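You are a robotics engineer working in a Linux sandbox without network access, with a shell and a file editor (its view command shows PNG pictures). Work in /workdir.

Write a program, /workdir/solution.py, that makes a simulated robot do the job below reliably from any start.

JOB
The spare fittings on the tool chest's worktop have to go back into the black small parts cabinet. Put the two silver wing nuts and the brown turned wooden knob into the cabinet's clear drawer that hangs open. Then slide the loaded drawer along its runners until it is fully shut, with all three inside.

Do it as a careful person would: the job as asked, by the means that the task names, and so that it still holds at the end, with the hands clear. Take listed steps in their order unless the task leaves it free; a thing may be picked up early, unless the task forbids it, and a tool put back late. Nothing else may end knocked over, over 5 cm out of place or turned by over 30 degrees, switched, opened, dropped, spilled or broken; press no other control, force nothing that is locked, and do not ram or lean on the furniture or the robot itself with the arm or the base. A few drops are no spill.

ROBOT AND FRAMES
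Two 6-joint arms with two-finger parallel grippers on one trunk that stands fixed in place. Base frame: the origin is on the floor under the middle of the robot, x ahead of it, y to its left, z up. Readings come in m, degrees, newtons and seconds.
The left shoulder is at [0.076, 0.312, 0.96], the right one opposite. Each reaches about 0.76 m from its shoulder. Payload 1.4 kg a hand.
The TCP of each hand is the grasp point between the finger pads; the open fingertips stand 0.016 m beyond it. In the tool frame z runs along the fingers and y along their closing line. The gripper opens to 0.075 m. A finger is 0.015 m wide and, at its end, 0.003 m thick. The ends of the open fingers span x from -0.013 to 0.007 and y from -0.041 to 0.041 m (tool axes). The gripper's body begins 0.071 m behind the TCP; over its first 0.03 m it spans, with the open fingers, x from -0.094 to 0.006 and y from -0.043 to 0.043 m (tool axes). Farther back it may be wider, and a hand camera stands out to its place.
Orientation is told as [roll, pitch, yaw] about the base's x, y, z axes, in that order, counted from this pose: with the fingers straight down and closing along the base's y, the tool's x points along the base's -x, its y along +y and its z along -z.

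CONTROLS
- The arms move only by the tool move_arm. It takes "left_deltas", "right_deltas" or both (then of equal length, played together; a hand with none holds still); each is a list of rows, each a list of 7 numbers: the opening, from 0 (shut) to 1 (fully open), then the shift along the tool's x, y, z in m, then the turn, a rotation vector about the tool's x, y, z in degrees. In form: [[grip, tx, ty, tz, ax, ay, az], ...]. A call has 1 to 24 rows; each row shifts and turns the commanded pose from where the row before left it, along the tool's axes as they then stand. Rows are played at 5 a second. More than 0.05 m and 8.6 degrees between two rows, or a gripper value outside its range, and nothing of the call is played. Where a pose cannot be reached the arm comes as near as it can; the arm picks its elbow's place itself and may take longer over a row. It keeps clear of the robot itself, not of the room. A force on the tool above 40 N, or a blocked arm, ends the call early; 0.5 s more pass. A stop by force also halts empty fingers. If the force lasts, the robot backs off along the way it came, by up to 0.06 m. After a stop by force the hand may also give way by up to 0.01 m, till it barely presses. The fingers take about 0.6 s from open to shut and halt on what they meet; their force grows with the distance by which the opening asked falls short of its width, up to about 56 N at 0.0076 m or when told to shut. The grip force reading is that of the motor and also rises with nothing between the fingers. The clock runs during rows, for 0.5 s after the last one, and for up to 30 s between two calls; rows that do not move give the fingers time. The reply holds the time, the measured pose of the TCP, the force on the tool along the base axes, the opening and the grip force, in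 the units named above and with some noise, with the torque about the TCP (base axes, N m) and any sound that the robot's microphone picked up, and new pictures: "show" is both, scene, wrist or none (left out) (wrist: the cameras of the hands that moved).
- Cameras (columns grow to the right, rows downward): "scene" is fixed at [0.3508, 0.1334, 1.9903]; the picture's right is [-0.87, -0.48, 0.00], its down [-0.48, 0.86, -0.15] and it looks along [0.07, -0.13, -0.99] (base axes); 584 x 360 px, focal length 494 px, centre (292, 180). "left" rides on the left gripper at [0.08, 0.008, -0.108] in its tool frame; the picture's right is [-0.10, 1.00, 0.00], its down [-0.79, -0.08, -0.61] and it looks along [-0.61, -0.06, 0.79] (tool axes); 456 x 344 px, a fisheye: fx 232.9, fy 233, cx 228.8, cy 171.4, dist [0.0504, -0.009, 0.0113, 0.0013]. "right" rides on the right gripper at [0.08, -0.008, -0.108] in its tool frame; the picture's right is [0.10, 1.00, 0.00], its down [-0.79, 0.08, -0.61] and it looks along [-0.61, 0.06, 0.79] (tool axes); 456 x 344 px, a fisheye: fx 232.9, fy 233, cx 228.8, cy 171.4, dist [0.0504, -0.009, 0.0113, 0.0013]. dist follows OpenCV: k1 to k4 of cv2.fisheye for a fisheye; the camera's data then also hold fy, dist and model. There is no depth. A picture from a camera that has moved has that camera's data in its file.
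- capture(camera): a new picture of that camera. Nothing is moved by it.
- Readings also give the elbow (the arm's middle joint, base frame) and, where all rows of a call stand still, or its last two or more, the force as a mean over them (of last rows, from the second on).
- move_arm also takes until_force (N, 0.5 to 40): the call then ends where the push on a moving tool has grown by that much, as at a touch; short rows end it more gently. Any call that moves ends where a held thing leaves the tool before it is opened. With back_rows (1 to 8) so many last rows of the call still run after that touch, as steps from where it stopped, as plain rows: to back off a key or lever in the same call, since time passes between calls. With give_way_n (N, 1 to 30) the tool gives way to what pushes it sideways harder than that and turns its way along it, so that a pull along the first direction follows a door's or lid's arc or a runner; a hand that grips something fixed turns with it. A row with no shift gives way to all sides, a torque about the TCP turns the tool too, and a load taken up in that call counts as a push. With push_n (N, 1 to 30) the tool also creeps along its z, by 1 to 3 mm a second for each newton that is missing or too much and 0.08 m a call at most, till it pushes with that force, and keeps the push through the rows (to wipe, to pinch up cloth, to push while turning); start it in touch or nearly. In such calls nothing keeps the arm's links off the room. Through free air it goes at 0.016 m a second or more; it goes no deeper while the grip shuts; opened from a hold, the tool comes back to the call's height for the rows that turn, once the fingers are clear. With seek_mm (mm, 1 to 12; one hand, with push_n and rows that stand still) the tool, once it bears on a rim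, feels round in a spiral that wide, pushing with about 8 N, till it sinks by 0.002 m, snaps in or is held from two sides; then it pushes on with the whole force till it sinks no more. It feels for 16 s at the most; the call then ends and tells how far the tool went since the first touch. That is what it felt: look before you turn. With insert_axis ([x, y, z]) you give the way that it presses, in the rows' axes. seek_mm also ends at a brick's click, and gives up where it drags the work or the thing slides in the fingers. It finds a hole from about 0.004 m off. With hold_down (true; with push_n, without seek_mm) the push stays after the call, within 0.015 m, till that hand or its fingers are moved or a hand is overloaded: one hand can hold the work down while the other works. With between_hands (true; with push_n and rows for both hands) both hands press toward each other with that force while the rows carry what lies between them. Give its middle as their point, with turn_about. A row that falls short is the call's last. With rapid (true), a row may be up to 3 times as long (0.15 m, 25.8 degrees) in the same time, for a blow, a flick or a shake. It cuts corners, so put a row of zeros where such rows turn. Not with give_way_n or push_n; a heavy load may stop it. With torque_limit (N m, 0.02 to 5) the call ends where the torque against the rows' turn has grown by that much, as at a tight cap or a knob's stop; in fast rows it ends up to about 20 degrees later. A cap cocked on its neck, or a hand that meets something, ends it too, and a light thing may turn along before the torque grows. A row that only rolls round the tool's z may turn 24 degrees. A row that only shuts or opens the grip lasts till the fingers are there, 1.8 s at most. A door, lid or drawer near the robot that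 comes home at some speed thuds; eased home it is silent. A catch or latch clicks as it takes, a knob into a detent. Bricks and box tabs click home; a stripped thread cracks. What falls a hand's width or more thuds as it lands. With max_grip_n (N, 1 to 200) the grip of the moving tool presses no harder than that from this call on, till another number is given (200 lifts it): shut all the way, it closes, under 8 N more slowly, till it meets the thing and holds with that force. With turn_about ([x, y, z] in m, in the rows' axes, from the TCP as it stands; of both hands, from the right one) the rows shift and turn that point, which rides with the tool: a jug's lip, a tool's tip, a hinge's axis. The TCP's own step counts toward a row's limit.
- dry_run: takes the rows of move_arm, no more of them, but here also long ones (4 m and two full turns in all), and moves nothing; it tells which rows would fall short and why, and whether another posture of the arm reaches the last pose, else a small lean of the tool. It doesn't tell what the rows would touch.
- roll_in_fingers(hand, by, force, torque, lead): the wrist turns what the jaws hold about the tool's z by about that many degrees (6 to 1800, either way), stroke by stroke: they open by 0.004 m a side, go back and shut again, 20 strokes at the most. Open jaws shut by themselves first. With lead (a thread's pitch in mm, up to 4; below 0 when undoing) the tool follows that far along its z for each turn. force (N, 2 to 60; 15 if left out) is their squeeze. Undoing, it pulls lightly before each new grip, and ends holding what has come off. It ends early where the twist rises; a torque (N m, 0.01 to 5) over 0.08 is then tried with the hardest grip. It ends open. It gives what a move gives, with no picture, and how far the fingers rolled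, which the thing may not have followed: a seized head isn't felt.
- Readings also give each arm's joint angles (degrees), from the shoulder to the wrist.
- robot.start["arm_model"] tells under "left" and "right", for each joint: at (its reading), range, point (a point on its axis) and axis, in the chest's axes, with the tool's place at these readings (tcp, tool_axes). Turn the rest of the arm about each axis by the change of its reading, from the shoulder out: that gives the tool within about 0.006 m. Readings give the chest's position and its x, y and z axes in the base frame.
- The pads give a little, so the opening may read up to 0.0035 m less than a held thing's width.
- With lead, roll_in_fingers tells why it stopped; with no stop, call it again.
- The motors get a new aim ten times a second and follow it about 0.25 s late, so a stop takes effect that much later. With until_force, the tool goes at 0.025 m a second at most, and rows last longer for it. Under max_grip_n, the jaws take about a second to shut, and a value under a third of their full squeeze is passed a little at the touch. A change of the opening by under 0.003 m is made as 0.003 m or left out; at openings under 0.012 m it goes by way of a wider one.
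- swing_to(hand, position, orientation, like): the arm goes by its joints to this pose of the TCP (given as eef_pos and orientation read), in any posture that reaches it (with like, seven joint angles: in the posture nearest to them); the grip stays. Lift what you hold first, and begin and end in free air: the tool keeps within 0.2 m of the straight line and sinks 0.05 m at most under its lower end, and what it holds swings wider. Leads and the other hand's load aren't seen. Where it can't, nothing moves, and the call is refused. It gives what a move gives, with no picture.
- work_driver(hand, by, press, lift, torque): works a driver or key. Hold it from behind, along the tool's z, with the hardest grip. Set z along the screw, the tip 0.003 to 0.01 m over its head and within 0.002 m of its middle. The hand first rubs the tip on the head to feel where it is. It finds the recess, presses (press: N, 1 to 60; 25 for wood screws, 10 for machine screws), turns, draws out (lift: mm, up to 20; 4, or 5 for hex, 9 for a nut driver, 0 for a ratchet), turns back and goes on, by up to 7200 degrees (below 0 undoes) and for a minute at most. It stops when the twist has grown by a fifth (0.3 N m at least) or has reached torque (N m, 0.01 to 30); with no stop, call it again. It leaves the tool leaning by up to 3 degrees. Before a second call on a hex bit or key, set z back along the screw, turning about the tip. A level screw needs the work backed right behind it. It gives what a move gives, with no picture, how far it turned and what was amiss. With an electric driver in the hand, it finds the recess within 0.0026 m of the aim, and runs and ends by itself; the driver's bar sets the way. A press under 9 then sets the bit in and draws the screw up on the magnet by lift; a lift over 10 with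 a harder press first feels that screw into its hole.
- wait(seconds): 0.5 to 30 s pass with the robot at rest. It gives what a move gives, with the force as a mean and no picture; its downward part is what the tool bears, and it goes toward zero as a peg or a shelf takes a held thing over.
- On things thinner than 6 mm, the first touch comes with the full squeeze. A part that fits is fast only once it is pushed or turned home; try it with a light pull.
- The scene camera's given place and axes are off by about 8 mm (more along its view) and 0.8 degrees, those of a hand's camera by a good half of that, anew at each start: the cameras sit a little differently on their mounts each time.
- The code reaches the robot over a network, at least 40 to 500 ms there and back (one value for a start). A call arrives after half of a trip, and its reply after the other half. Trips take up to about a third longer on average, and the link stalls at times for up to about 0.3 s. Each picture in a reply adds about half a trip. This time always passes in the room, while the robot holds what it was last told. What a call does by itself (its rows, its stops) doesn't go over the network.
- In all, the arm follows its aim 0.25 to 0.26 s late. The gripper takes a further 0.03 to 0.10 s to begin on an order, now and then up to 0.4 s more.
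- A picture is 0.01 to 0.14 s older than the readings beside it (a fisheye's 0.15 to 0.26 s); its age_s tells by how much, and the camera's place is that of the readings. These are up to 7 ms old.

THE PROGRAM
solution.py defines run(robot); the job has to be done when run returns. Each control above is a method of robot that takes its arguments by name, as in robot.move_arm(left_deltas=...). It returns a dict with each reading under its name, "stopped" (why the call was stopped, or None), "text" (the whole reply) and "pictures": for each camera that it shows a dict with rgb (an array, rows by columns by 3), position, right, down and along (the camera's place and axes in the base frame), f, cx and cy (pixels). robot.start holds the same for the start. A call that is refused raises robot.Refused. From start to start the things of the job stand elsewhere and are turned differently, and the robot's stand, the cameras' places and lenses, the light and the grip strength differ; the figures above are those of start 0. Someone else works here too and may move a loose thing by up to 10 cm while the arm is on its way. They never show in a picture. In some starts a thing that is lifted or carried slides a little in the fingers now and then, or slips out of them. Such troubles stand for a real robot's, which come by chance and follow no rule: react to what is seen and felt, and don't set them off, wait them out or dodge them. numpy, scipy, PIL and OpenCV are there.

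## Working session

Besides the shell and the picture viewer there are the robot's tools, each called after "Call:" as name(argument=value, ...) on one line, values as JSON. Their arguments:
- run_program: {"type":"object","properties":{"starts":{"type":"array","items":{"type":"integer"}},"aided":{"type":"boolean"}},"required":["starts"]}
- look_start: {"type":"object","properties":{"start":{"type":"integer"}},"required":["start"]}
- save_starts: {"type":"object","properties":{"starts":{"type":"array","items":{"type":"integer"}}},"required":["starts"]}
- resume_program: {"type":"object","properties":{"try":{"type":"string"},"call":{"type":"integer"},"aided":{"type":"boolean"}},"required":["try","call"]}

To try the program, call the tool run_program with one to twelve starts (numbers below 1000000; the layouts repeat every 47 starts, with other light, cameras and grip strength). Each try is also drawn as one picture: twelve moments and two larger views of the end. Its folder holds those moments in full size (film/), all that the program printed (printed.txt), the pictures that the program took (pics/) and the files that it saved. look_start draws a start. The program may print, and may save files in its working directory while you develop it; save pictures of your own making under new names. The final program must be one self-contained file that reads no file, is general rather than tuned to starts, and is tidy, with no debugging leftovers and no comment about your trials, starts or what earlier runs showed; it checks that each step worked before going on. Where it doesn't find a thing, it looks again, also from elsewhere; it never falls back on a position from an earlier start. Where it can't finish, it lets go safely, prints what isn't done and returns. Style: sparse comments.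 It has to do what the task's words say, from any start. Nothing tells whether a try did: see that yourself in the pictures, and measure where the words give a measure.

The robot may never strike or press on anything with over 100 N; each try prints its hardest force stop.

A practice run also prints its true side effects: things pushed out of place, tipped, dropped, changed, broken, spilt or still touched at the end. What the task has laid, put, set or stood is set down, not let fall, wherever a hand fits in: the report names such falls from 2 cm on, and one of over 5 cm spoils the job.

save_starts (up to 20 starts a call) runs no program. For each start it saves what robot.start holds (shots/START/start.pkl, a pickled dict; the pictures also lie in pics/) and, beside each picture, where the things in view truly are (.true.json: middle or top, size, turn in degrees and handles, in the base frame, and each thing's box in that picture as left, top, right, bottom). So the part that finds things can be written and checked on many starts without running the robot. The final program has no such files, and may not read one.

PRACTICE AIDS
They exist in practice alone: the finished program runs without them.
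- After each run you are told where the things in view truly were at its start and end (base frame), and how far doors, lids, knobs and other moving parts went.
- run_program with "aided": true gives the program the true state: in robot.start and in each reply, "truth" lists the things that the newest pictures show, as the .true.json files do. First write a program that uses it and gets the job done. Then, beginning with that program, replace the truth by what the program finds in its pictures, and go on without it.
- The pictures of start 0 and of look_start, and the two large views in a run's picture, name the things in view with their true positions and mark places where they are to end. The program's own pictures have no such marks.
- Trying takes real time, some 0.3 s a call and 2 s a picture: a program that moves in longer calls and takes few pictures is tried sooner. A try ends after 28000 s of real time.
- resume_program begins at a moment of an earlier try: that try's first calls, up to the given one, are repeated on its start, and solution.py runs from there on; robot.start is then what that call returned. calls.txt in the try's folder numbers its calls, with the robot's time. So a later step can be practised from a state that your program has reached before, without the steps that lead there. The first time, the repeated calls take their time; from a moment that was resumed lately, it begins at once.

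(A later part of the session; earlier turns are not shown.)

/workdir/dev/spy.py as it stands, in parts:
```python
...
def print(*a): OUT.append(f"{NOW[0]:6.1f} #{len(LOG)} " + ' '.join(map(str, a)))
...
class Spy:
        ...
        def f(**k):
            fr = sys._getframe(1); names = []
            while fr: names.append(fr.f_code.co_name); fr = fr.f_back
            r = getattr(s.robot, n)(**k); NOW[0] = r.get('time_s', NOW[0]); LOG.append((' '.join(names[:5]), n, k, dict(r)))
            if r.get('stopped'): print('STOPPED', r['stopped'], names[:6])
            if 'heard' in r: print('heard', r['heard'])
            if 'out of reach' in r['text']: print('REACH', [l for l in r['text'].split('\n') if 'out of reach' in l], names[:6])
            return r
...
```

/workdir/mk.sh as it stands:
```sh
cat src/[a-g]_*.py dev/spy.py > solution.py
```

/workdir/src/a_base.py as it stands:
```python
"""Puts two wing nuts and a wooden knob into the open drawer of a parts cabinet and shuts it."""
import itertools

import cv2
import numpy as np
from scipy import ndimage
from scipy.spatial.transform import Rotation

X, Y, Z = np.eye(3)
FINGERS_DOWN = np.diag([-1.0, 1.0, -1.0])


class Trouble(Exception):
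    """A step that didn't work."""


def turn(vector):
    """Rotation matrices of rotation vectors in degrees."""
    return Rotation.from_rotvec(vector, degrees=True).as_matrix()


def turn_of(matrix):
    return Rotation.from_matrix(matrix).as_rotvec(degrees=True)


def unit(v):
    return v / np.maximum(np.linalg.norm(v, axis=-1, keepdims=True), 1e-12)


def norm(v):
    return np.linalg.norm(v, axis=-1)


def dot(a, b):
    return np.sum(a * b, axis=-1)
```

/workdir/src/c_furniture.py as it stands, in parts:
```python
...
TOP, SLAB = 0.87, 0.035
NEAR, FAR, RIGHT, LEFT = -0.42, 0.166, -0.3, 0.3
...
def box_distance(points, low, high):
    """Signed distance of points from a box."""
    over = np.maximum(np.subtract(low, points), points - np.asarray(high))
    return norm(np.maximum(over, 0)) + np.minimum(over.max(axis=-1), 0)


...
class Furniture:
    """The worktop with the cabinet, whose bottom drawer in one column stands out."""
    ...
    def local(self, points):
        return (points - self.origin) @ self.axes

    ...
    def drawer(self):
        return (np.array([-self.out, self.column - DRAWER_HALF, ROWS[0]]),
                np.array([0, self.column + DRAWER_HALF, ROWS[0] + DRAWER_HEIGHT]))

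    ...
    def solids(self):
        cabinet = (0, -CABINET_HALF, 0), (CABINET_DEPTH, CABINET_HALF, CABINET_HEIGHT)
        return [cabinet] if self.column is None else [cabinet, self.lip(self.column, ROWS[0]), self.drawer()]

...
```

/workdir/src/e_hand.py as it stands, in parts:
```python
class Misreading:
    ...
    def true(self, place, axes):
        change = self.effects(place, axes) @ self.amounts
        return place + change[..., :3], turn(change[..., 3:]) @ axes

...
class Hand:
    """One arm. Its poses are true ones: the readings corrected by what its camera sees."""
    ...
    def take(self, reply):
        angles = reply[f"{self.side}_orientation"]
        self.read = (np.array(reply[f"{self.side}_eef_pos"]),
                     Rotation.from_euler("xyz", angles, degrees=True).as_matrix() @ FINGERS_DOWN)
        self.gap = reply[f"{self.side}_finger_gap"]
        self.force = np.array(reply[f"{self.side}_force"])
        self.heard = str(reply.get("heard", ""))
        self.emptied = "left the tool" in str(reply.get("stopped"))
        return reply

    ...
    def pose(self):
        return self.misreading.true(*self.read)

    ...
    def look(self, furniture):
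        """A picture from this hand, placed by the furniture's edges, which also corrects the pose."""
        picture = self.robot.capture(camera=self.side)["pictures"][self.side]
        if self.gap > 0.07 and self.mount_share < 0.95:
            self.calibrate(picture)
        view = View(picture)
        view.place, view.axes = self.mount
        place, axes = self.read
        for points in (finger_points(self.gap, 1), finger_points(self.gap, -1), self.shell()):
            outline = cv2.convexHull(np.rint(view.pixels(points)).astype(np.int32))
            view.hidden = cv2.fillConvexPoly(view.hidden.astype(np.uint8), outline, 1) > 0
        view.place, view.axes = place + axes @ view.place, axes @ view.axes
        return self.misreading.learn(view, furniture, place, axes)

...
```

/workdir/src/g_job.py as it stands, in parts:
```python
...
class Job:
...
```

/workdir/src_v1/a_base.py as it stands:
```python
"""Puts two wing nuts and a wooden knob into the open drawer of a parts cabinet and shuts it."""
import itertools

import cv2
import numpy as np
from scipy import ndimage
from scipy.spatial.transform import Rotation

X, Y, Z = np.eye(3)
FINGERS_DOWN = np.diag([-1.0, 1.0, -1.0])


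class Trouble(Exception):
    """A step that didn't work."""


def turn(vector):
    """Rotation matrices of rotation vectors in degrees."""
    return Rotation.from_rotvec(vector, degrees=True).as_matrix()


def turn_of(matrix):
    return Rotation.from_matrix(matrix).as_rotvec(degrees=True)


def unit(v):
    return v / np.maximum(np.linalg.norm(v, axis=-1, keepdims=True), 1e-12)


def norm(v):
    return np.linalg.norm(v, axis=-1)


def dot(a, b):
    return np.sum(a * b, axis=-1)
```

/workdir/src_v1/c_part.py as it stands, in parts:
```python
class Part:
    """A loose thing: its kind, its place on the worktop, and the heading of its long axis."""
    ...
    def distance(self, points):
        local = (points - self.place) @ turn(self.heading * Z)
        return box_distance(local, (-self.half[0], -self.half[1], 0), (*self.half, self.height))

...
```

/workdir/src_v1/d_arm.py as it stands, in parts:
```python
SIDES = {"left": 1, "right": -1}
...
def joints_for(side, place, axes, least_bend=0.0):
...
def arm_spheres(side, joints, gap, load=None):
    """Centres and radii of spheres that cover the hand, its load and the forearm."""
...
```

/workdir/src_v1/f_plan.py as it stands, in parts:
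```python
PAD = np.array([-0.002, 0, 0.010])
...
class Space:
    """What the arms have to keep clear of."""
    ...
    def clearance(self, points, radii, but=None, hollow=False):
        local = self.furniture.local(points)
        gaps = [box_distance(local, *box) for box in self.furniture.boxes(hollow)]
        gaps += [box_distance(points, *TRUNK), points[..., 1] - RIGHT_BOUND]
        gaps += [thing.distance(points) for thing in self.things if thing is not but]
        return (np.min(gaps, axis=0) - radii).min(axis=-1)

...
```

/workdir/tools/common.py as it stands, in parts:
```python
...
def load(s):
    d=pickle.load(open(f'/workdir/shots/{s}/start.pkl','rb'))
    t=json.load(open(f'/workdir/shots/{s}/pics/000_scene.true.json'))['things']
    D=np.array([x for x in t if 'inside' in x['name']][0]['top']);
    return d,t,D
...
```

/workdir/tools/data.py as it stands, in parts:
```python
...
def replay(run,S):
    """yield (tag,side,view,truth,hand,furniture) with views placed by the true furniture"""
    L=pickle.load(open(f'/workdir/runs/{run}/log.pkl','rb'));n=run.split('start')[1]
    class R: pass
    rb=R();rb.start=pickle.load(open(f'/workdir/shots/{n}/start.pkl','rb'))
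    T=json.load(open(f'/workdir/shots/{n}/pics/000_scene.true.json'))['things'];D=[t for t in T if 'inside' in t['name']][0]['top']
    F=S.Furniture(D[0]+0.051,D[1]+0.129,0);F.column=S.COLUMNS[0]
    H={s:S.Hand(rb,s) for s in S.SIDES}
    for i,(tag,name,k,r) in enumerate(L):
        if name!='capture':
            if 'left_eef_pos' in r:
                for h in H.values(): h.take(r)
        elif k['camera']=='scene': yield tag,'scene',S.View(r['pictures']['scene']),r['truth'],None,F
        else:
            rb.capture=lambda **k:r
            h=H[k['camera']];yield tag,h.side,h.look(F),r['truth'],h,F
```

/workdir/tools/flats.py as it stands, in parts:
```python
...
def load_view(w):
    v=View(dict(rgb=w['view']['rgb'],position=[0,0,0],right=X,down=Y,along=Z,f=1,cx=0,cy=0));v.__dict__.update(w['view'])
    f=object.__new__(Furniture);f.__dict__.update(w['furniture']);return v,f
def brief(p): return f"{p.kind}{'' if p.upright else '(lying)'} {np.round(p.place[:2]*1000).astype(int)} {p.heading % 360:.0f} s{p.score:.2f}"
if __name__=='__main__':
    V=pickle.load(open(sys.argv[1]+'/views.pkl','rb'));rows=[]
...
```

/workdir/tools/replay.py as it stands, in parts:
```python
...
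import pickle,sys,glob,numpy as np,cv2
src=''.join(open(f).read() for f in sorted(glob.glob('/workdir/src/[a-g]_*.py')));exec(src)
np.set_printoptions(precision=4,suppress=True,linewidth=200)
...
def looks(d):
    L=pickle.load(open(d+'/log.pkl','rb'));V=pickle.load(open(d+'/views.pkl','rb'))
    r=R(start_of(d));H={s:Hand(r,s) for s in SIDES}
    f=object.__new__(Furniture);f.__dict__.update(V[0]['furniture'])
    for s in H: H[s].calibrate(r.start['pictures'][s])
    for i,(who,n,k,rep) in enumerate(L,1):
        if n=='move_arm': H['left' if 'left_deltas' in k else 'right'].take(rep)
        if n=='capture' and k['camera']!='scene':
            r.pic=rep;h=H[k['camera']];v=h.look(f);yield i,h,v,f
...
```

Call:
run_program(starts=[29,12,26,41,18,32], aided=true)

```text
start 29: the program crashed; ended at 32 s after 11 calls; force stops 0; side effects: none; picture: runs/012_start29/film.png
truly, at the start (base frame, m): wing nut middle [0.601, -0.043, 0.88], turned -5.0 degrees; bottom right small parts cabinet drawer inside top [0.717, -0.009, 0.882], turned -90.0 degrees; wing nut middle [0.448, -0.037, 0.88], turned -52.0 degrees; turned wooden knob middle [0.546, -0.01, 0.889], turned 172.0 degrees; bottom right small parts cabinet drawer middle [0.716, -0.009, 0.93], slid to 0.1248 (shut 0.0, open 0.125); ruler middle [0.28, 0.52, 0.851], turned 0.0 degrees; eraser middle [0.45, 0.126, 0.876], turned -90.0 degrees; wax tin lid middle [0.42, 0.63, 0.881], turned -90.0 degrees; wax tin middle [0.42, 0.63, 0.866], turned -90.0 degrees; top tool chest drawer middle [0.576, 0.12, 0.744], slid to 0.0 (shut 0.0, open 0.445); second tool chest drawer middle [0.576, 0.12, 0.609], slid to 0.0 (shut 0.0, open 0.445)
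truly, at the end (base frame, m): wing nut middle [0.601, -0.043, 0.88], turned -5.0 degrees; bottom right small parts cabinet drawer inside top [0.717, -0.009, 0.882], turned -90.0 degrees; wing nut middle [0.448, -0.037, 0.88], turned -52.0 degrees; turned wooden knob middle [0.546, -0.01, 0.889], turned 172.0 degrees; bottom right small parts cabinet drawer middle [0.716, -0.009, 0.93], slid to 0.1248 (shut 0.0, open 0.125); ruler middle [0.28, 0.52, 0.851], turned 0.0 degrees; wax tin middle [0.42, 0.63, 0.866], turned -90.0 degrees; eraser middle [0.45, 0.126, 0.876], turned -90.0 degrees
truly, parts that move: bottom right small parts cabinet drawer slides from 0 (shut) to 125 (open) mm: 124.8 at the start, 124.8 to 124.8 on the way, 124.8 at the end; top tool chest drawer slides from 0 (shut) to 445 (open) mm: 0 at the start, 0 to 0 on the way, 0 at the end; second tool chest drawer slides from 0 (shut) to 445 (open) mm: 0 at the start, 0 to 0 on the way, 0 at the end; top left small parts cabinet drawer slides from 0 (shut) to 125 (open) mm: 0 at the start, 0 to 0 on the way, 0 at the end; bottom left small parts cabinet drawer slides from 0 (shut) to 125 (open) mm: 0 at the start, 0 to 0 on the way, 0 at the end; top middle small parts cabinet drawer slides from 0 (shut) to 125 (open) mm: 0 at the start, 0 to 0 on the way, 0 at the end; bottom middle small parts cabinet drawer slides from 0 (shut) to 125 (open) mm: 0 at the start, 0 to 0 on the way, 0 at the end; top right small parts cabinet drawer slides from 0 (shut) to 125 (open) mm: 0 at the start, 0 to 0 on the way, 0 at the end

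Traceback (most recent call last):
  File "solution.py", line 1329, in run
    try: _run(Spy(robot))
         ~~~~^^^^^^^^^^^^
  File "solution.py", line 1285, in run
    job.work()
    ~~~~~~~~^^
  File "solution.py", line 1015, in work
    self.store(parts)
    ~~~~~~~~~~^^^^^^^
  File "solution.py", line 1311, in new
    r = old(*a, **k); after(r, *a); return r
  File "solution.py", line 1110, in store
    grasps = [grasp for grasp in map(self.plan, parts) if grasp is not None]
                                 ~~~^^^^^^^^^^^^^^^^^^
  File "solution.py", line 1311, in new
    r = old(*a, **k); after(r, *a); return r
  File "solution.py", line 1133, in plan
    grasp = self.space.grasp(part, self.hands, [way for place, way in self.missed if norm(place - part.place) < 0.02])
  File "solution.py", line 925, in grasp
    slack = hand.slack(line, axes[:, None]).min(axis=1)
            ~~~~~~~~~~^^^^^^^^^^^^^^^^^^^^^
  File "solution.py", line 724, in slack
    return np.minimum(joint_room(joints_for(self.side, *self.misreading.as_read(place, axes))),
                                                        ~~~~~~~~~~~~~~~~~~~~~~~^^^^^^^^^^^^^
  File "solution.py", line 673, in as_read
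    read = place - change[..., :3], turn(-change[..., 3:]) @ axes
                                    ~~~~^^^^^^^^^^^^^^^^^^
  File "solution.py", line 19, in turn
    return Rotation.from_rotvec(vector, degrees=True).as_matrix()
           ~~~~~~~~~~~~~~~~~~~~^^^^^^^^^^^^^^^^^^^^^^
  File "scipy/spatial/transform/_rotation.pyx", line 1280, in scipy.spatial.transform._rotation.Rotation.from_rotvec
ValueError: Expected `rot_vec` to have shape (3,) or (N, 3), got (5070, 3, 3)

start 12: the program crashed; ended at 32 s after 11 calls; force stops 0; side effects: none; picture: runs/012_start12/film.png
truly, at the start (base frame, m): wing nut middle [0.65, 0.251, 0.88], turned 85.0 degrees; bottom right small parts cabinet drawer inside top [0.717, -0.009, 0.882], turned -90.0 degrees; wing nut middle [0.541, -0.064, 0.88], turned 52.0 degrees; turned wooden knob middle [0.606, 0.127, 0.889], turned 86.0 degrees; bottom right small parts cabinet drawer middle [0.716, -0.009, 0.93], slid to 0.1248 (shut 0.0, open 0.125); eraser middle [0.503, 0.3, 0.876], turned -90.0 degrees; ruler middle [0.28, 0.52, 0.851], turned 0.0 degrees; sanding block middle [0.22, 0.59, 0.865], turned -10.0 degrees; wax tin lid middle [0.42, 0.63, 0.881], turned -90.0 degrees; wax tin middle [0.42, 0.63, 0.866], turned -90.0 degrees; top tool chest drawer middle [0.576, 0.12, 0.744], slid to 0.0 (shut 0.0, open 0.445); second tool chest drawer middle [0.576, 0.12, 0.609], slid to 0.0 (shut 0.0, open 0.445)
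truly, at the end (base frame, m): wing nut middle [0.65, 0.251, 0.88], turned 85.0 degrees; bottom right small parts cabinet drawer inside top [0.717, -0.009, 0.882], turned -90.0 degrees; wing nut middle [0.541, -0.064, 0.88], turned 52.0 degrees; turned wooden knob middle [0.606, 0.127, 0.889], turned 86.0 degrees; bottom right small parts cabinet drawer middle [0.716, -0.009, 0.93], slid to 0.1248 (shut 0.0, open 0.125); ruler middle [0.28, 0.52, 0.851], turned 0.0 degrees; wax tin lid middle [0.42, 0.63, 0.881], turned -90.0 degrees; wax tin middle [0.42, 0.63, 0.866], turned -90.0 degrees; eraser middle [0.503, 0.3, 0.876], turned -90.0 degrees; walnut panel middle [0.2, 0.81, 0.861], turned -93.0 degrees; oil bottle cap middle [0.51, 0.77, 1.003], turned -90.0 degrees; oil bottle middle [0.51, 0.77, 0.929], turned -90.0 degrees
truly, parts that move: bottom right small parts cabinet drawer slides from 0 (shut) to 125 (open) mm: 124.8 at the start, 124.8 to 124.8 on the way, 124.8 at the end; top tool chest drawer slides from 0 (shut) to 445 (open) mm: 0 at the start, 0 to 0 on the way, 0 at the end; second tool chest drawer slides from 0 (shut) to 445 (open) mm: 0 at the start, 0 to 0 on the way, 0 at the end; top left small parts cabinet drawer slides from 0 (shut) to 125 (open) mm: 0 at the start, 0 to 0 on the way, 0 at the end; bottom left small parts cabinet drawer slides from 0 (shut) to 125 (open) mm: 0 at the start, 0 to 0 on the way, 0 at the end; top middle small parts cabinet drawer slides from 0 (shut) to 125 (open) mm: 0 at the start, 0 to 0 on the way, 0 at the end; bottom middle small parts cabinet drawer slides from 0 (shut) to 125 (open) mm: 0 at the start, 0 to 0 on the way, 0 at the end; top right small parts cabinet drawer slides from 0 (shut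) to 125 (open) mm: 0 at the start, 0 to 0 on the way, 0 at the end

Traceback (most recent call last):
  File "solution.py", line 1329, in run
    try: _run(Spy(robot))
         ~~~~^^^^^^^^^^^^
  File "solution.py", line 1285, in run
    job.work()
    ~~~~~~~~^^
  File "solution.py", line 1015, in work
    self.store(parts)
    ~~~~~~~~~~^^^^^^^
  File "solution.py", line 1311, in new
    r = old(*a, **k); after(r, *a); return r
  File "solution.py", line 1110, in store
    grasps = [grasp for grasp in map(self.plan, parts) if grasp is not None]
                                 ~~~^^^^^^^^^^^^^^^^^^
  File "solution.py", line 1311, in new
    r = old(*a, **k); after(r, *a); return r
  File "solution.py", line 1133, in plan
    grasp = self.space.grasp(part, self.hands, [way for place, way in self.missed if norm(place - part.place) < 0.02])
  File "solution.py", line 925, in grasp
    slack = hand.slack(line, axes[:, None]).min(axis=1)
            ~~~~~~~~~~^^^^^^^^^^^^^^^^^^^^^
  File "solution.py", line 724, in slack
    return np.minimum(joint_room(joints_for(self.side, *self.misreading.as_read(place, axes))),
                                                        ~~~~~~~~~~~~~~~~~~~~~~~^^^^^^^^^^^^^
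  File "solution.py", line 673, in as_read
    read = place - change[..., :3], turn(-change[..., 3:]) @ axes
                                    ~~~~^^^^^^^^^^^^^^^^^^
  File "solution.py", line 19, in turn
    return Rotation.from_rotvec(vector, degrees=True).as_matrix()
           ~~~~~~~~~~~~~~~~~~~~^^^^^^^^^^^^^^^^^^^^^^
  File "scipy/spatial/transform/_rotation.pyx", line 1280, in scipy.spatial.transform._rotation.Rotation.from_rotvec
ValueError: Expected `rot_vec` to have shape (3,) or (N, 3), got (5070, 3, 3)

start 26: the program crashed; ended at 32 s after 11 calls; force stops 0; side effects: none; picture: runs/012_start26/film.png
truly, at the start (base frame, m): wing nut middle [0.445, 0.133, 0.88], turned 43.0 degrees; bottom right small parts cabinet drawer inside top [0.717, -0.009, 0.882], turned -90.0 degrees; wing nut middle [0.492, -0.071, 0.88], turned -7.0 degrees; turned wooden knob middle [0.641, 0.134, 0.889], turned -118.0 degrees; bottom right small parts cabinet drawer middle [0.716, -0.009, 0.93], slid to 0.1248 (shut 0.0, open 0.125); eraser middle [0.486, 0.3, 0.876], turned -90.0 degrees; ruler middle [0.28, 0.52, 0.851], turned 0.0 degrees; sanding block middle [0.22, 0.59, 0.865], turned -10.0 degrees; wax tin lid middle [0.42, 0.63, 0.881], turned -90.0 degrees; wax tin middle [0.42, 0.63, 0.866], turned -90.0 degrees; top tool chest drawer middle [0.576, 0.12, 0.744], slid to 0.0 (shut 0.0, open 0.445); second tool chest drawer middle [0.576, 0.12, 0.609], slid to 0.0 (shut 0.0, open 0.445)
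truly, at the end (base frame, m): wing nut middle [0.445, 0.133, 0.88], turned 43.0 degrees; bottom right small parts cabinet drawer inside top [0.717, -0.009, 0.882], turned -90.0 degrees; wing nut middle [0.492, -0.071, 0.88], turned -7.0 degrees; turned wooden knob middle [0.641, 0.134, 0.889], turned -118.0 degrees; bottom right small parts cabinet drawer middle [0.716, -0.009, 0.93], slid to 0.1248 (shut 0.0, open 0.125); ruler middle [0.28, 0.52, 0.851], turned 0.0 degrees; wax tin lid middle [0.42, 0.63, 0.881], turned -90.0 degrees; wax tin middle [0.42, 0.63, 0.866], turned -90.0 degrees; eraser middle [0.486, 0.3, 0.876], turned -90.0 degrees; oil bottle cap middle [0.51, 0.77, 1.003], turned -90.0 degrees; oil bottle middle [0.51, 0.77, 0.929], turned -90.0 degrees
truly, parts that move: bottom right small parts cabinet drawer slides from 0 (shut) to 125 (open) mm: 124.8 at the start, 124.8 to 124.8 on the way, 124.8 at the end; top tool chest drawer slides from 0 (shut) to 445 (open) mm: 0 at the start, 0 to 0 on the way, 0 at the end; second tool chest drawer slides from 0 (shut) to 445 (open) mm: 0 at the start, 0 to 0 on the way, 0 at the end; top left small parts cabinet drawer slides from 0 (shut) to 125 (open) mm: 0 at the start, 0 to 0 on the way, 0 at the end; top middle small parts cabinet drawer slides from 0 (shut) to 125 (open) mm: 0 at the start, 0 to 0 on the way, 0 at the end; bottom left small parts cabinet drawer slides from 0 (shut) to 125 (open) mm: 0 at the start, 0 to 0 on the way, 0 at the end; bottom middle small parts cabinet drawer slides from 0 (shut) to 125 (open) mm: 0 at the start, 0 to 0 on the way, 0 at the end; top right small parts cabinet drawer slides from 0 (shut) to 125 (open) mm: 0 at the start, 0 to 0 on the way, 0 at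 the end

Traceback (most recent call last):
  File "solution.py", line 1329, in run
    try: _run(Spy(robot))
         ~~~~^^^^^^^^^^^^
  File "solution.py", line 1285, in run
    job.work()
    ~~~~~~~~^^
  File "solution.py", line 1015, in work
    self.store(parts)
    ~~~~~~~~~~^^^^^^^
  File "solution.py", line 1311, in new
    r = old(*a, **k); after(r, *a); return r
  File "solution.py", line 1110, in store
    grasps = [grasp for grasp in map(self.plan, parts) if grasp is not None]
                                 ~~~^^^^^^^^^^^^^^^^^^
  File "solution.py", line 1311, in new
    r = old(*a, **k); after(r, *a); return r
  File "solution.py", line 1133, in plan
    grasp = self.space.grasp(part, self.hands, [way for place, way in self.missed if norm(place - part.place) < 0.02])
  File "solution.py", line 925, in grasp
    slack = hand.slack(line, axes[:, None]).min(axis=1)
            ~~~~~~~~~~^^^^^^^^^^^^^^^^^^^^^
  File "solution.py", line 724, in slack
    return np.minimum(joint_room(joints_for(self.side, *self.misreading.as_read(place, axes))),
                                                        ~~~~~~~~~~~~~~~~~~~~~~~^^^^^^^^^^^^^
  File "solution.py", line 673, in as_read
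    read = place - change[..., :3], turn(-change[..., 3:]) @ axes
                                    ~~~~^^^^^^^^^^^^^^^^^^
  File "solution.py", line 19, in turn
    return Rotation.from_rotvec(vector, degrees=True).as_matrix()
           ~~~~~~~~~~~~~~~~~~~~^^^^^^^^^^^^^^^^^^^^^^
  File "scipy/spatial/transform/_rotation.pyx", line 1280, in scipy.spatial.transform._rotation.Rotation.from_rotvec
ValueError: Expected `rot_vec` to have shape (3,) or (N, 3), got (5070, 3, 3)

start 41: the program crashed; ended at 25 s after 8 calls; force stops 0; side effects: none; picture: runs/012_start41/film.png
truly, at the start (base frame, m): wing nut middle [0.383, 0.243, 0.88], turned -73.0 degrees; bottom right small parts cabinet drawer inside top [0.717, 0.041, 0.882], turned -90.0 degrees; wing nut middle [0.423, 0.296, 0.88], turned 1.0 degrees; turned wooden knob middle [0.597, 0.302, 0.889], turned -166.0 degrees; bottom right small parts cabinet drawer middle [0.716, 0.041, 0.93], slid to 0.1248 (shut 0.0, open 0.125); eraser middle [0.45, 0.424, 0.876], turned -90.0 degrees; top tool chest drawer middle [0.576, 0.17, 0.744], slid to 0.0 (shut 0.0, open 0.445); ruler middle [0.28, 0.57, 0.851], turned 0.0 degrees; second tool chest drawer middle [0.576, 0.17, 0.609], slid to 0.0 (shut 0.0, open 0.445); wax tin lid middle [0.42, 0.68, 0.881], turned -90.0 degrees; wax tin middle [0.42, 0.68, 0.866], turned -90.0 degrees; sanding block middle [0.22, 0.64, 0.865], turned -10.0 degrees; bottom left small parts cabinet drawer middle [0.84, 0.299, 0.93], slid to 0.0 (shut 0.0, open 0.125)
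truly, at the end (base frame, m): wing nut middle [0.383, 0.243, 0.88], turned -73.0 degrees; bottom right small parts cabinet drawer inside top [0.717, 0.041, 0.882], turned -90.0 degrees; wing nut middle [0.423, 0.296, 0.88], turned 1.0 degrees; turned wooden knob middle [0.597, 0.302, 0.889], turned -166.0 degrees; bottom right small parts cabinet drawer middle [0.716, 0.041, 0.93], slid to 0.1248 (shut 0.0, open 0.125); ruler middle [0.28, 0.57, 0.851], turned 0.0 degrees; sanding block middle [0.22, 0.64, 0.865], turned -10.0 degrees; eraser middle [0.45, 0.424, 0.876], turned -90.0 degrees; wax tin lid middle [0.42, 0.68, 0.881], turned -90.0 degrees; wax tin middle [0.42, 0.68, 0.866], turned -90.0 degrees; leather strop middle [0.05, 0.795, 0.86], turned -90.0 degrees; walnut panel middle [0.2, 0.86, 0.861], turned -93.0 degrees
truly, parts that move: bottom right small parts cabinet drawer slides from 0 (shut) to 125 (open) mm: 124.8 at the start, 124.8 to 124.8 on the way, 124.8 at the end; top tool chest drawer slides from 0 (shut) to 445 (open) mm: 0 at the start, 0 to 0 on the way, 0 at the end; second tool chest drawer slides from 0 (shut) to 445 (open) mm: 0 at the start, 0 to 0 on the way, 0 at the end; bottom left small parts cabinet drawer slides from 0 (shut) to 125 (open) mm: 0 at the start, 0 to 0 on the way, 0 at the end; top left small parts cabinet drawer slides from 0 (shut) to 125 (open) mm: 0 at the start, 0 to 0 on the way, 0 at the end; top middle small parts cabinet drawer slides from 0 (shut) to 125 (open) mm: 0 at the start, 0 to 0 on the way, 0 at the end; bottom middle small parts cabinet drawer slides from 0 (shut) to 125 (open) mm: 0 at the start, 0 to 0 on the way, 0 at the end

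Traceback (most recent call last):
  File "solution.py", line 1329, in run
    try: _run(Spy(robot))
         ~~~~^^^^^^^^^^^^
  File "solution.py", line 1285, in run
    job.work()
    ~~~~~~~~^^
  File "solution.py", line 1015, in work
    self.store(parts)
    ~~~~~~~~~~^^^^^^^
  File "solution.py", line 1311, in new
    r = old(*a, **k); after(r, *a); return r
  File "solution.py", line 1110, in store
    grasps = [grasp for grasp in map(self.plan, parts) if grasp is not None]
                                 ~~~^^^^^^^^^^^^^^^^^^
  File "solution.py", line 1311, in new
    r = old(*a, **k); after(r, *a); return r
  File "solution.py", line 1133, in plan
    grasp = self.space.grasp(part, self.hands, [way for place, way in self.missed if norm(place - part.place) < 0.02])
  File "solution.py", line 925, in grasp
    slack = hand.slack(line, axes[:, None]).min(axis=1)
            ~~~~~~~~~~^^^^^^^^^^^^^^^^^^^^^
  File "solution.py", line 724, in slack
    return np.minimum(joint_room(joints_for(self.side, *self.misreading.as_read(place, axes))),
                                                        ~~~~~~~~~~~~~~~~~~~~~~~^^^^^^^^^^^^^
  File "solution.py", line 673, in as_read
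    read = place - change[..., :3], turn(-change[..., 3:]) @ axes
                                    ~~~~^^^^^^^^^^^^^^^^^^
  File "solution.py", line 19, in turn
    return Rotation.from_rotvec(vector, degrees=True).as_matrix()
           ~~~~~~~~~~~~~~~~~~~~^^^^^^^^^^^^^^^^^^^^^^
  File "scipy/spatial/transform/_rotation.pyx", line 1280, in scipy.spatial.transform._rotation.Rotation.from_rotvec
ValueError: Expected `rot_vec` to have shape (3,) or (N, 3), got (5070, 3, 3)

start 18: the program crashed; ended at 30 s after 10 calls; force stops 0; side effects: none; picture: runs/012_start18/film.png
truly, at the start (base frame, m): wing nut middle [0.47, 0.381, 0.88], turned 45.0 degrees; bottom right small parts cabinet drawer inside top [0.667, -0.009, 0.882], turned -90.0 degrees; wing nut middle [0.545, 0.199, 0.88], turned 166.0 degrees; turned wooden knob middle [0.619, 0.194, 0.889], turned -67.0 degrees; bottom right small parts cabinet drawer middle [0.666, -0.009, 0.93], slid to 0.1248 (shut 0.0, open 0.125); ruler middle [0.23, 0.52, 0.851], turned 0.0 degrees; sanding block middle [0.17, 0.59, 0.865], turned -10.0 degrees; eraser middle [0.4, 0.387, 0.876], turned -90.0 degrees; wax tin lid middle [0.37, 0.63, 0.881], turned -90.0 degrees; wax tin middle [0.37, 0.63, 0.866], turned -90.0 degrees; wood shaving middle [0.285, 0.7, 0.852], turned 18.0 degrees; wood shaving middle [0.109, 0.667, 0.853], turned 39.0 degrees; oil bottle cap middle [0.46, 0.77, 1.003], turned -90.0 degrees; oil bottle middle [0.46, 0.77, 0.929], turned -90.0 degrees; walnut panel middle [0.15, 0.81, 0.861], turned -93.0 degrees; pencil middle [0.245, 0.85, 0.854], turned -86.0 degrees
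truly, at the end (base frame, m): wing nut middle [0.47, 0.381, 0.88], turned 45.0 degrees; bottom right small parts cabinet drawer inside top [0.667, -0.009, 0.882], turned -90.0 degrees; wing nut middle [0.545, 0.199, 0.88], turned 166.0 degrees; turned wooden knob middle [0.619, 0.194, 0.889], turned -67.0 degrees; bottom right small parts cabinet drawer middle [0.666, -0.009, 0.93], slid to 0.1248 (shut 0.0, open 0.125); ruler middle [0.23, 0.52, 0.851], turned 0.0 degrees; eraser middle [0.4, 0.387, 0.876], turned -90.0 degrees
truly, parts that move: bottom right small parts cabinet drawer slides from 0 (shut) to 125 (open) mm: 124.8 at the start, 124.8 to 124.8 on the way, 124.8 at the end; top tool chest drawer slides from 0 (shut) to 445 (open) mm: 0 at the start, 0 to 0 on the way, 0 at the end; top left small parts cabinet drawer slides from 0 (shut) to 125 (open) mm: 0 at the start, 0 to 0 on the way, 0 at the end; bottom left small parts cabinet drawer slides from 0 (shut) to 125 (open) mm: 0 at the start, 0 to 0 on the way, 0 at the end; top middle small parts cabinet drawer slides from 0 (shut) to 125 (open) mm: 0 at the start, 0 to 0 on the way, 0 at the end; bottom middle small parts cabinet drawer slides from 0 (shut) to 125 (open) mm: 0 at the start, 0 to 0 on the way, 0 at the end; top right small parts cabinet drawer slides from 0 (shut) to 125 (open) mm: 0 at the start, 0 to 0 on the way, 0 at the end

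Traceback (most recent call last):
  File "solution.py", line 1329, in run
    try: _run(Spy(robot))
         ~~~~^^^^^^^^^^^^
  File "solution.py", line 1285, in run
    job.work()
    ~~~~~~~~^^
  File "solution.py", line 1015, in work
    self.store(parts)
    ~~~~~~~~~~^^^^^^^
  File "solution.py", line 1311, in new
    r = old(*a, **k); after(r, *a); return r
  File "solution.py", line 1110, in store
    grasps = [grasp for grasp in map(self.plan, parts) if grasp is not None]
                                 ~~~^^^^^^^^^^^^^^^^^^
  File "solution.py", line 1311, in new
    r = old(*a, **k); after(r, *a); return r
  File "solution.py", line 1133, in plan
    grasp = self.space.grasp(part, self.hands, [way for place, way in self.missed if norm(place - part.place) < 0.02])
  File "solution.py", line 925, in grasp
    slack = hand.slack(line, axes[:, None]).min(axis=1)
            ~~~~~~~~~~^^^^^^^^^^^^^^^^^^^^^
  File "solution.py", line 724, in slack
    return np.minimum(joint_room(joints_for(self.side, *self.misreading.as_read(place, axes))),
                                                        ~~~~~~~~~~~~~~~~~~~~~~~^^^^^^^^^^^^^
  File "solution.py", line 673, in as_read
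    read = place - change[..., :3], turn(-change[..., 3:]) @ axes
                                    ~~~~^^^^^^^^^^^^^^^^^^
  File "solution.py", line 19, in turn
    return Rotation.from_rotvec(vector, degrees=True).as_matrix()
           ~~~~~~~~~~~~~~~~~~~~^^^^^^^^^^^^^^^^^^^^^^
  File "scipy/spatial/transform/_rotation.pyx", line 1280, in scipy.spatial.transform._rotation.Rotation.from_rotvec
ValueError: Expected `rot_vec` to have shape (3,) or (N, 3), got (5070, 3, 3)

start 32: the program crashed; ended at 31 s after 10 calls; force stops 0; side effects: none; picture: runs/012_start32/film.png
truly, at the start (base frame, m): wing nut middle [0.329, 0.236, 0.88], turned 102.0 degrees; bottom right small parts cabinet drawer inside top [0.667, -0.009, 0.882], turned -90.0 degrees; wing nut middle [0.331, 0.135, 0.88], turned 97.0 degrees; turned wooden knob middle [0.436, 0.027, 0.889], turned -113.0 degrees; bottom right small parts cabinet drawer middle [0.666, -0.009, 0.93], slid to 0.1248 (shut 0.0, open 0.125); ruler middle [0.23, 0.52, 0.851], turned 0.0 degrees; sanding block middle [0.17, 0.59, 0.865], turned -10.0 degrees; eraser middle [0.4, 0.351, 0.876], turned -90.0 degrees; wax tin lid middle [0.37, 0.63, 0.881], turned -90.0 degrees; wax tin middle [0.37, 0.63, 0.866], turned -90.0 degrees; wood shaving middle [0.109, 0.667, 0.853], turned 39.0 degrees; wood shaving middle [0.285, 0.7, 0.852], turned 18.0 degrees; oil bottle cap middle [0.46, 0.77, 1.003], turned -90.0 degrees; oil bottle middle [0.46, 0.77, 0.929], turned -90.0 degrees; walnut panel middle [0.15, 0.81, 0.861], turned -93.0 degrees; leather strop middle [0.0, 0.745, 0.86], turned -90.0 degrees
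truly, at the end (base frame, m): wing nut middle [0.329, 0.236, 0.88], turned 102.0 degrees; bottom right small parts cabinet drawer inside top [0.667, -0.009, 0.882], turned -90.0 degrees; wing nut middle [0.331, 0.135, 0.88], turned 97.0 degrees; turned wooden knob middle [0.436, 0.027, 0.889], turned -113.0 degrees; bottom right small parts cabinet drawer middle [0.666, -0.009, 0.93], slid to 0.1248 (shut 0.0, open 0.125); ruler middle [0.23, 0.52, 0.851], turned 0.0 degrees; sanding block middle [0.17, 0.59, 0.865], turned -10.0 degrees; eraser middle [0.4, 0.351, 0.876], turned -90.0 degrees; wax tin lid middle [0.37, 0.63, 0.881], turned -90.0 degrees; oil bottle cap middle [0.46, 0.77, 1.003], turned -90.0 degrees; oil bottle middle [0.46, 0.77, 0.929], turned -90.0 degrees; walnut panel middle [0.15, 0.81, 0.861], turned -93.0 degrees; leather strop middle [0.0, 0.745, 0.86], turned -90.0 degrees
truly, parts that move: bottom right small parts cabinet drawer slides from 0 (shut) to 125 (open) mm: 124.8 at the start, 124.8 to 124.8 on the way, 124.8 at the end; top tool chest drawer slides from 0 (shut) to 445 (open) mm: 0 at the start, 0 to 0 on the way, 0 at the end; top left small parts cabinet drawer slides from 0 (shut) to 125 (open) mm: 0 at the start, 0 to 0 on the way, 0 at the end; bottom left small parts cabinet drawer slides from 0 (shut) to 125 (open) mm: 0 at the start, 0 to 0 on the way, 0 at the end; top middle small parts cabinet drawer slides from 0 (shut) to 125 (open) mm: 0 at the start, 0 to 0 on the way, 0 at the end; bottom middle small parts cabinet drawer slides from 0 (shut) to 125 (open) mm: 0 at the start, 0 to 0 on the way, 0 at the end; top right small parts cabinet drawer slides from 0 (shut) to 125 (open) mm: 0 at the start, 0 to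 0 on the way, 0 at the end

Traceback (most recent call last):
  File "solution.py", line 1329, in run
    try: _run(Spy(robot))
         ~~~~^^^^^^^^^^^^
  File "solution.py", line 1285, in run
    job.work()
    ~~~~~~~~^^
  File "solution.py", line 1015, in work
    self.store(parts)
    ~~~~~~~~~~^^^^^^^
  File "solution.py", line 1311, in new
    r = old(*a, **k); after(r, *a); return r
  File "solution.py", line 1110, in store
    grasps = [grasp for grasp in map(self.plan, parts) if grasp is not None]
                                 ~~~^^^^^^^^^^^^^^^^^^
  File "solution.py", line 1311, in new
    r = old(*a, **k); after(r, *a); return r
  File "solution.py", line 1133, in plan
    grasp = self.space.grasp(part, self.hands, [way for place, way in self.missed if norm(place - part.place) < 0.02])
  File "solution.py", line 925, in grasp
    slack = hand.slack(line, axes[:, None]).min(axis=1)
            ~~~~~~~~~~^^^^^^^^^^^^^^^^^^^^^
  File "solution.py", line 724, in slack
    return np.minimum(joint_room(joints_for(self.side, *self.misreading.as_read(place, axes))),
                                                        ~~~~~~~~~~~~~~~~~~~~~~~^^^^^^^^^^^^^
  File "solution.py", line 673, in as_read
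    read = place - change[..., :3], turn(-change[..., 3:]) @ axes
                                    ~~~~^^^^^^^^^^^^^^^^^^
  File "solution.py", line 19, in turn
    return Rotation.from_rotvec(vector, degrees=True).as_matrix()
           ~~~~~~~~~~~~~~~~~~~~^^^^^^^^^^^^^^^^^^^^^^
  File "scipy/spatial/transform/_rotation.pyx", line 1280, in scipy.spatial.transform._rotation.Rotation.from_rotvec
ValueError: Expected `rot_vec` to have shape (3,) or (N, 3), got (5070, 3, 3)
```

```bash
cd /workdir; python3 - <<'EOF'
def sub(f,a,b):
    s=open(f).read(); assert s.count(a)==1,(f,a,s.count(a)); open(f,'w').write(s.replace(a,b))
sub('src/a_base.py','''    return Rotation.from_rotvec(vector, degrees=True).as_matrix()
''','''    matrices = Rotation.from_rotvec(np.reshape(vector, (-1, 3)), degrees=True).as_matrix()
    return matrices.reshape(*np.shape(vector), 3)
''')
EOF
cat > tools/fake.py <<'EOF'
"""logic test: kinematic robot, true perception; usage: fake.py first last slip_chance"""
import pickle,sys,glob,json,time,traceback,numpy as np
G={};exec(''.join(open(f).read() for f in sorted(glob.glob('/workdir/src/[a-g]_*.py'))),G);globals().update({k:v for k,v in G.items() if k[:2]!='__'})
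class W: pass
class Fake:
    class Refused(Exception): pass
    def __init__(s,n,slip,seed):
        s.start=pickle.load(open(f'/workdir/shots/{n}/start.pkl','rb'));s.rng=np.random.default_rng(seed);s.slip=slip
        T=json.load(open(f'/workdir/shots/{n}/pics/000_scene.true.json'))['things'];D=[x for x in T if 'inside' in x['name']][0]['top']
        s.f=Furniture(D[0]+0.056,D[1]+0.129,0.);s.f.column=-0.129
        s.things=[Part('nut' if 'nut' in x['name'] else 'knob',x['centre'],x['yaw'],score=0.9) for x in T if x['name'] in('wing nut','turned wooden knob')]
        s.things+=[Part('other',x['centre'],x['yaw'],half=(x['size'][0]/2,x['size'][1]/2)) for x in T if x['name']=='eraser']
        s.pose={k:(np.array(s.start[k+'_eef_pos']),Rotation.from_euler('xyz',s.start[k+'_orientation'],degrees=True).as_matrix()@FINGERS_DOWN) for k in SIDES}
        s.gap={k:0.075 for k in SIDES};s.held={k:None for k in SIDES};s.inside=[];s.t=0;s.worst=(1,);s.notes=[];s.eye=np.array(s.start['pictures']['scene']['position']);s.mover=s.rng.random()<0.5
    def scatter(s,p,c,sd):
        for _ in range(1000):
            q=c+s.rng.normal(0,sd,3);q[2]=TOP;l=s.f.local(q+0.01*Z);r=0.02 if p.kind=='knob' else 0.014
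            if NEAR+.02<l[0] and abs(l[1])<0.28 and l[0]<-0.02 and box_distance(l,*s.f.drawer())>r and all(t is p or t.distance(q)>r for t in s.things): return q
    def fall(s,k,slipped):
        p=s.held[k];s.held[k]=None;P=s.pose[k][0]+s.pose[k][1]@PAD;l=s.f.local(P);lo,hi=s.f.drawer()
        if lo[0]<l[0]<0 and lo[1]<l[1]<hi[1] and l[2]>0.05: s.inside.append(p);return
        if not slipped and l[2]>0.045: s.notes.append('LET FALL')
        q=Part(p.kind,s.scatter(p,P,0.25*l[2]),s.rng.uniform(0,360),upright=bool(s.rng.random()<0.3),score=0.9) if slipped else p
        s.things.append(q);s.notes.append(f"{'slip' if slipped else 'set'} {q.kind} {np.round(s.f.local(q.place)[:2],3)} {q.upright} {q.heading:.0f}")
    def reply(s,stopped=None,**x):
        r=dict(stopped=stopped,text='',pictures={},time_s=s.t,**x)
        for k,(p,a) in s.pose.items(): r.update({k+'_eef_pos':p.tolist(),k+'_orientation':Rotation.from_matrix(a@FINGERS_DOWN.T).as_euler('xyz',degrees=True).tolist(),k+'_finger_gap':s.gap[k],k+'_force':[0,0,0]})
        return r
    def wait(s,seconds): return s.reply()
    def capture(s,camera): return s.start
    def move_arm(s,**kw):
        k='left' if 'left_deltas' in kw else 'right';rows=np.array(kw[k+'_deltas']);x={};s.t+=0.7
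        if len(rows)>24 or norm(rows[:,1:4]).max()>0.05 or norm(rows[:,4:]).max()>8.6: raise s.Refused(f'row too long {norm(rows[:,1:4]).max()} {norm(rows[:,4:]).max()}')
        for r in rows:
            p,a=s.pose[k];p,a=s.pose[k]=p+a@r[1:4],a@turn(r[4:]);s.t+=0.2;g=r[0]*0.075
            if s.held[k] is not None:
                if g>0.001: s.fall(k,False);s.gap[k]=g
                elif norm(r[1:4])>0.002 and s.rng.random()<s.slip: s.fall(k,True);s.gap[k]=0;return s.reply('the held thing left the tool')
            else:
                near=[t for t in s.things if t.kind!='other' and t.distance(p+a@PAD)<0.003]
                if g==0 and s.gap[k]>0 and near: s.held[k]=near[0];s.things.remove(near[0]);s.gap[k]=0.011
                else: s.gap[k]=g
            for t in s.things:
                if s.mover and t.kind!='other' and norm(p-t.place)<0.1: s.mover=False;t.place=s.scatter(t,t.place,0.05);s.notes.append(f'moved {t.kind} {np.round(s.f.local(t.place)[:2],3)} {t.heading:.0f}')
            l=s.f.local(p+0.016*a[:,2])
            if s.gap[k]==0 and abs(l[1]+0.129)<0.05 and 0.09<l[2]<0.14 and a[0,2]>0.8 and -l[0]<s.f.out:
                s.f.out=max(0,-l[0])
                if s.f.out==0: x['heard']='click'
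            elif s.f.out>0.1:
                pts,rad=arm_spheres(k,joints_for(k,p,a),s.gap[k]);c=Space(s.f).clearance(pts,rad,hollow=True);s.worst=min(s.worst,(round(float(c),3),round(s.t)))
        return s.reply(**x)
def patch(R):
    class V:
        def __init__(s,place): s.place,s.axes,s.n=place,np.eye(3),len(R.inside)
    class F:
        def __init__(s,view,f,near=None): s.view,s.near=view,near
        def shows(s,p):
            ray=np.linspace(p.place+0.008*Z,s.view.place,400)[1:]
            return all(box_distance(R.f.local(ray),*b).min()>0 for b in R.f.solids())
        def things(s): return [Part(t.kind,t.place+R.rng.normal(0,0.0007,3),t.heading,t.upright,t.score,t.half) for t in R.things if s.shows(t) and (s.near is None or norm(t.place-s.near)<0.08)]
    def find(v): f=Furniture(*R.f.origin[:2],0.);return f
    class Ft:
        def __init__(s,v,*a): s.view=v
    G.update(Flat=F,find_furniture=find,Fit=Ft,drawers_out=lambda v,f:{-0.129:R.f.out,0.:0,0.129:0},drawer_changed=lambda a,b,f:a.n!=b.n,print=lambda *a:R.notes.append(' '.join(map(str,a))[:70]))
    Hand.calibrate=Hand.hide_in=lambda s,p:None;Hand.look=lambda s,f:V(s.pose[0]+s.pose[1]@[0.08,0,-0.108]);Job.picture_from_above=lambda s:V(R.eye)
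if __name__=='__main__':
    for n in range(int(sys.argv[1]),int(sys.argv[2])):
        R=Fake(n%47,float(sys.argv[3]),n);patch(R);t=time.time()
        try: G['run'](R)
        except Exception: traceback.print_exc()
        ok=len(R.inside)==3 and R.f.out<0.002
        if not ok or R.worst[0]<0.003 or 'LET FALL' in R.notes or len(sys.argv)>4: print(n,'ok' if ok else 'FAIL',round(R.t),R.worst,round(time.time()-t),R.notes[-7:],flush=True)
EOF
export OMP_NUM_THREADS=1; time (python3 tools/fake.py 0 24 0.0 > v/o1.txt 2>&1 & python3 tools/fake.py 24 47 0.0 > v/o2.txt 2>&1; wait); cat v/o1.txt v/o2.txt | cut -c1-400
```

```text
real	3m1.156s
user	5m24.512s
sys	0m1.261s
```

```bash
cd /workdir; sh mk.sh; export OMP_NUM_THREADS=1; (python3 tools/fake.py 47 94 0.015 > v/o1.txt 2>&1 &) ; sleep 1; echo started
```

```text
started
```

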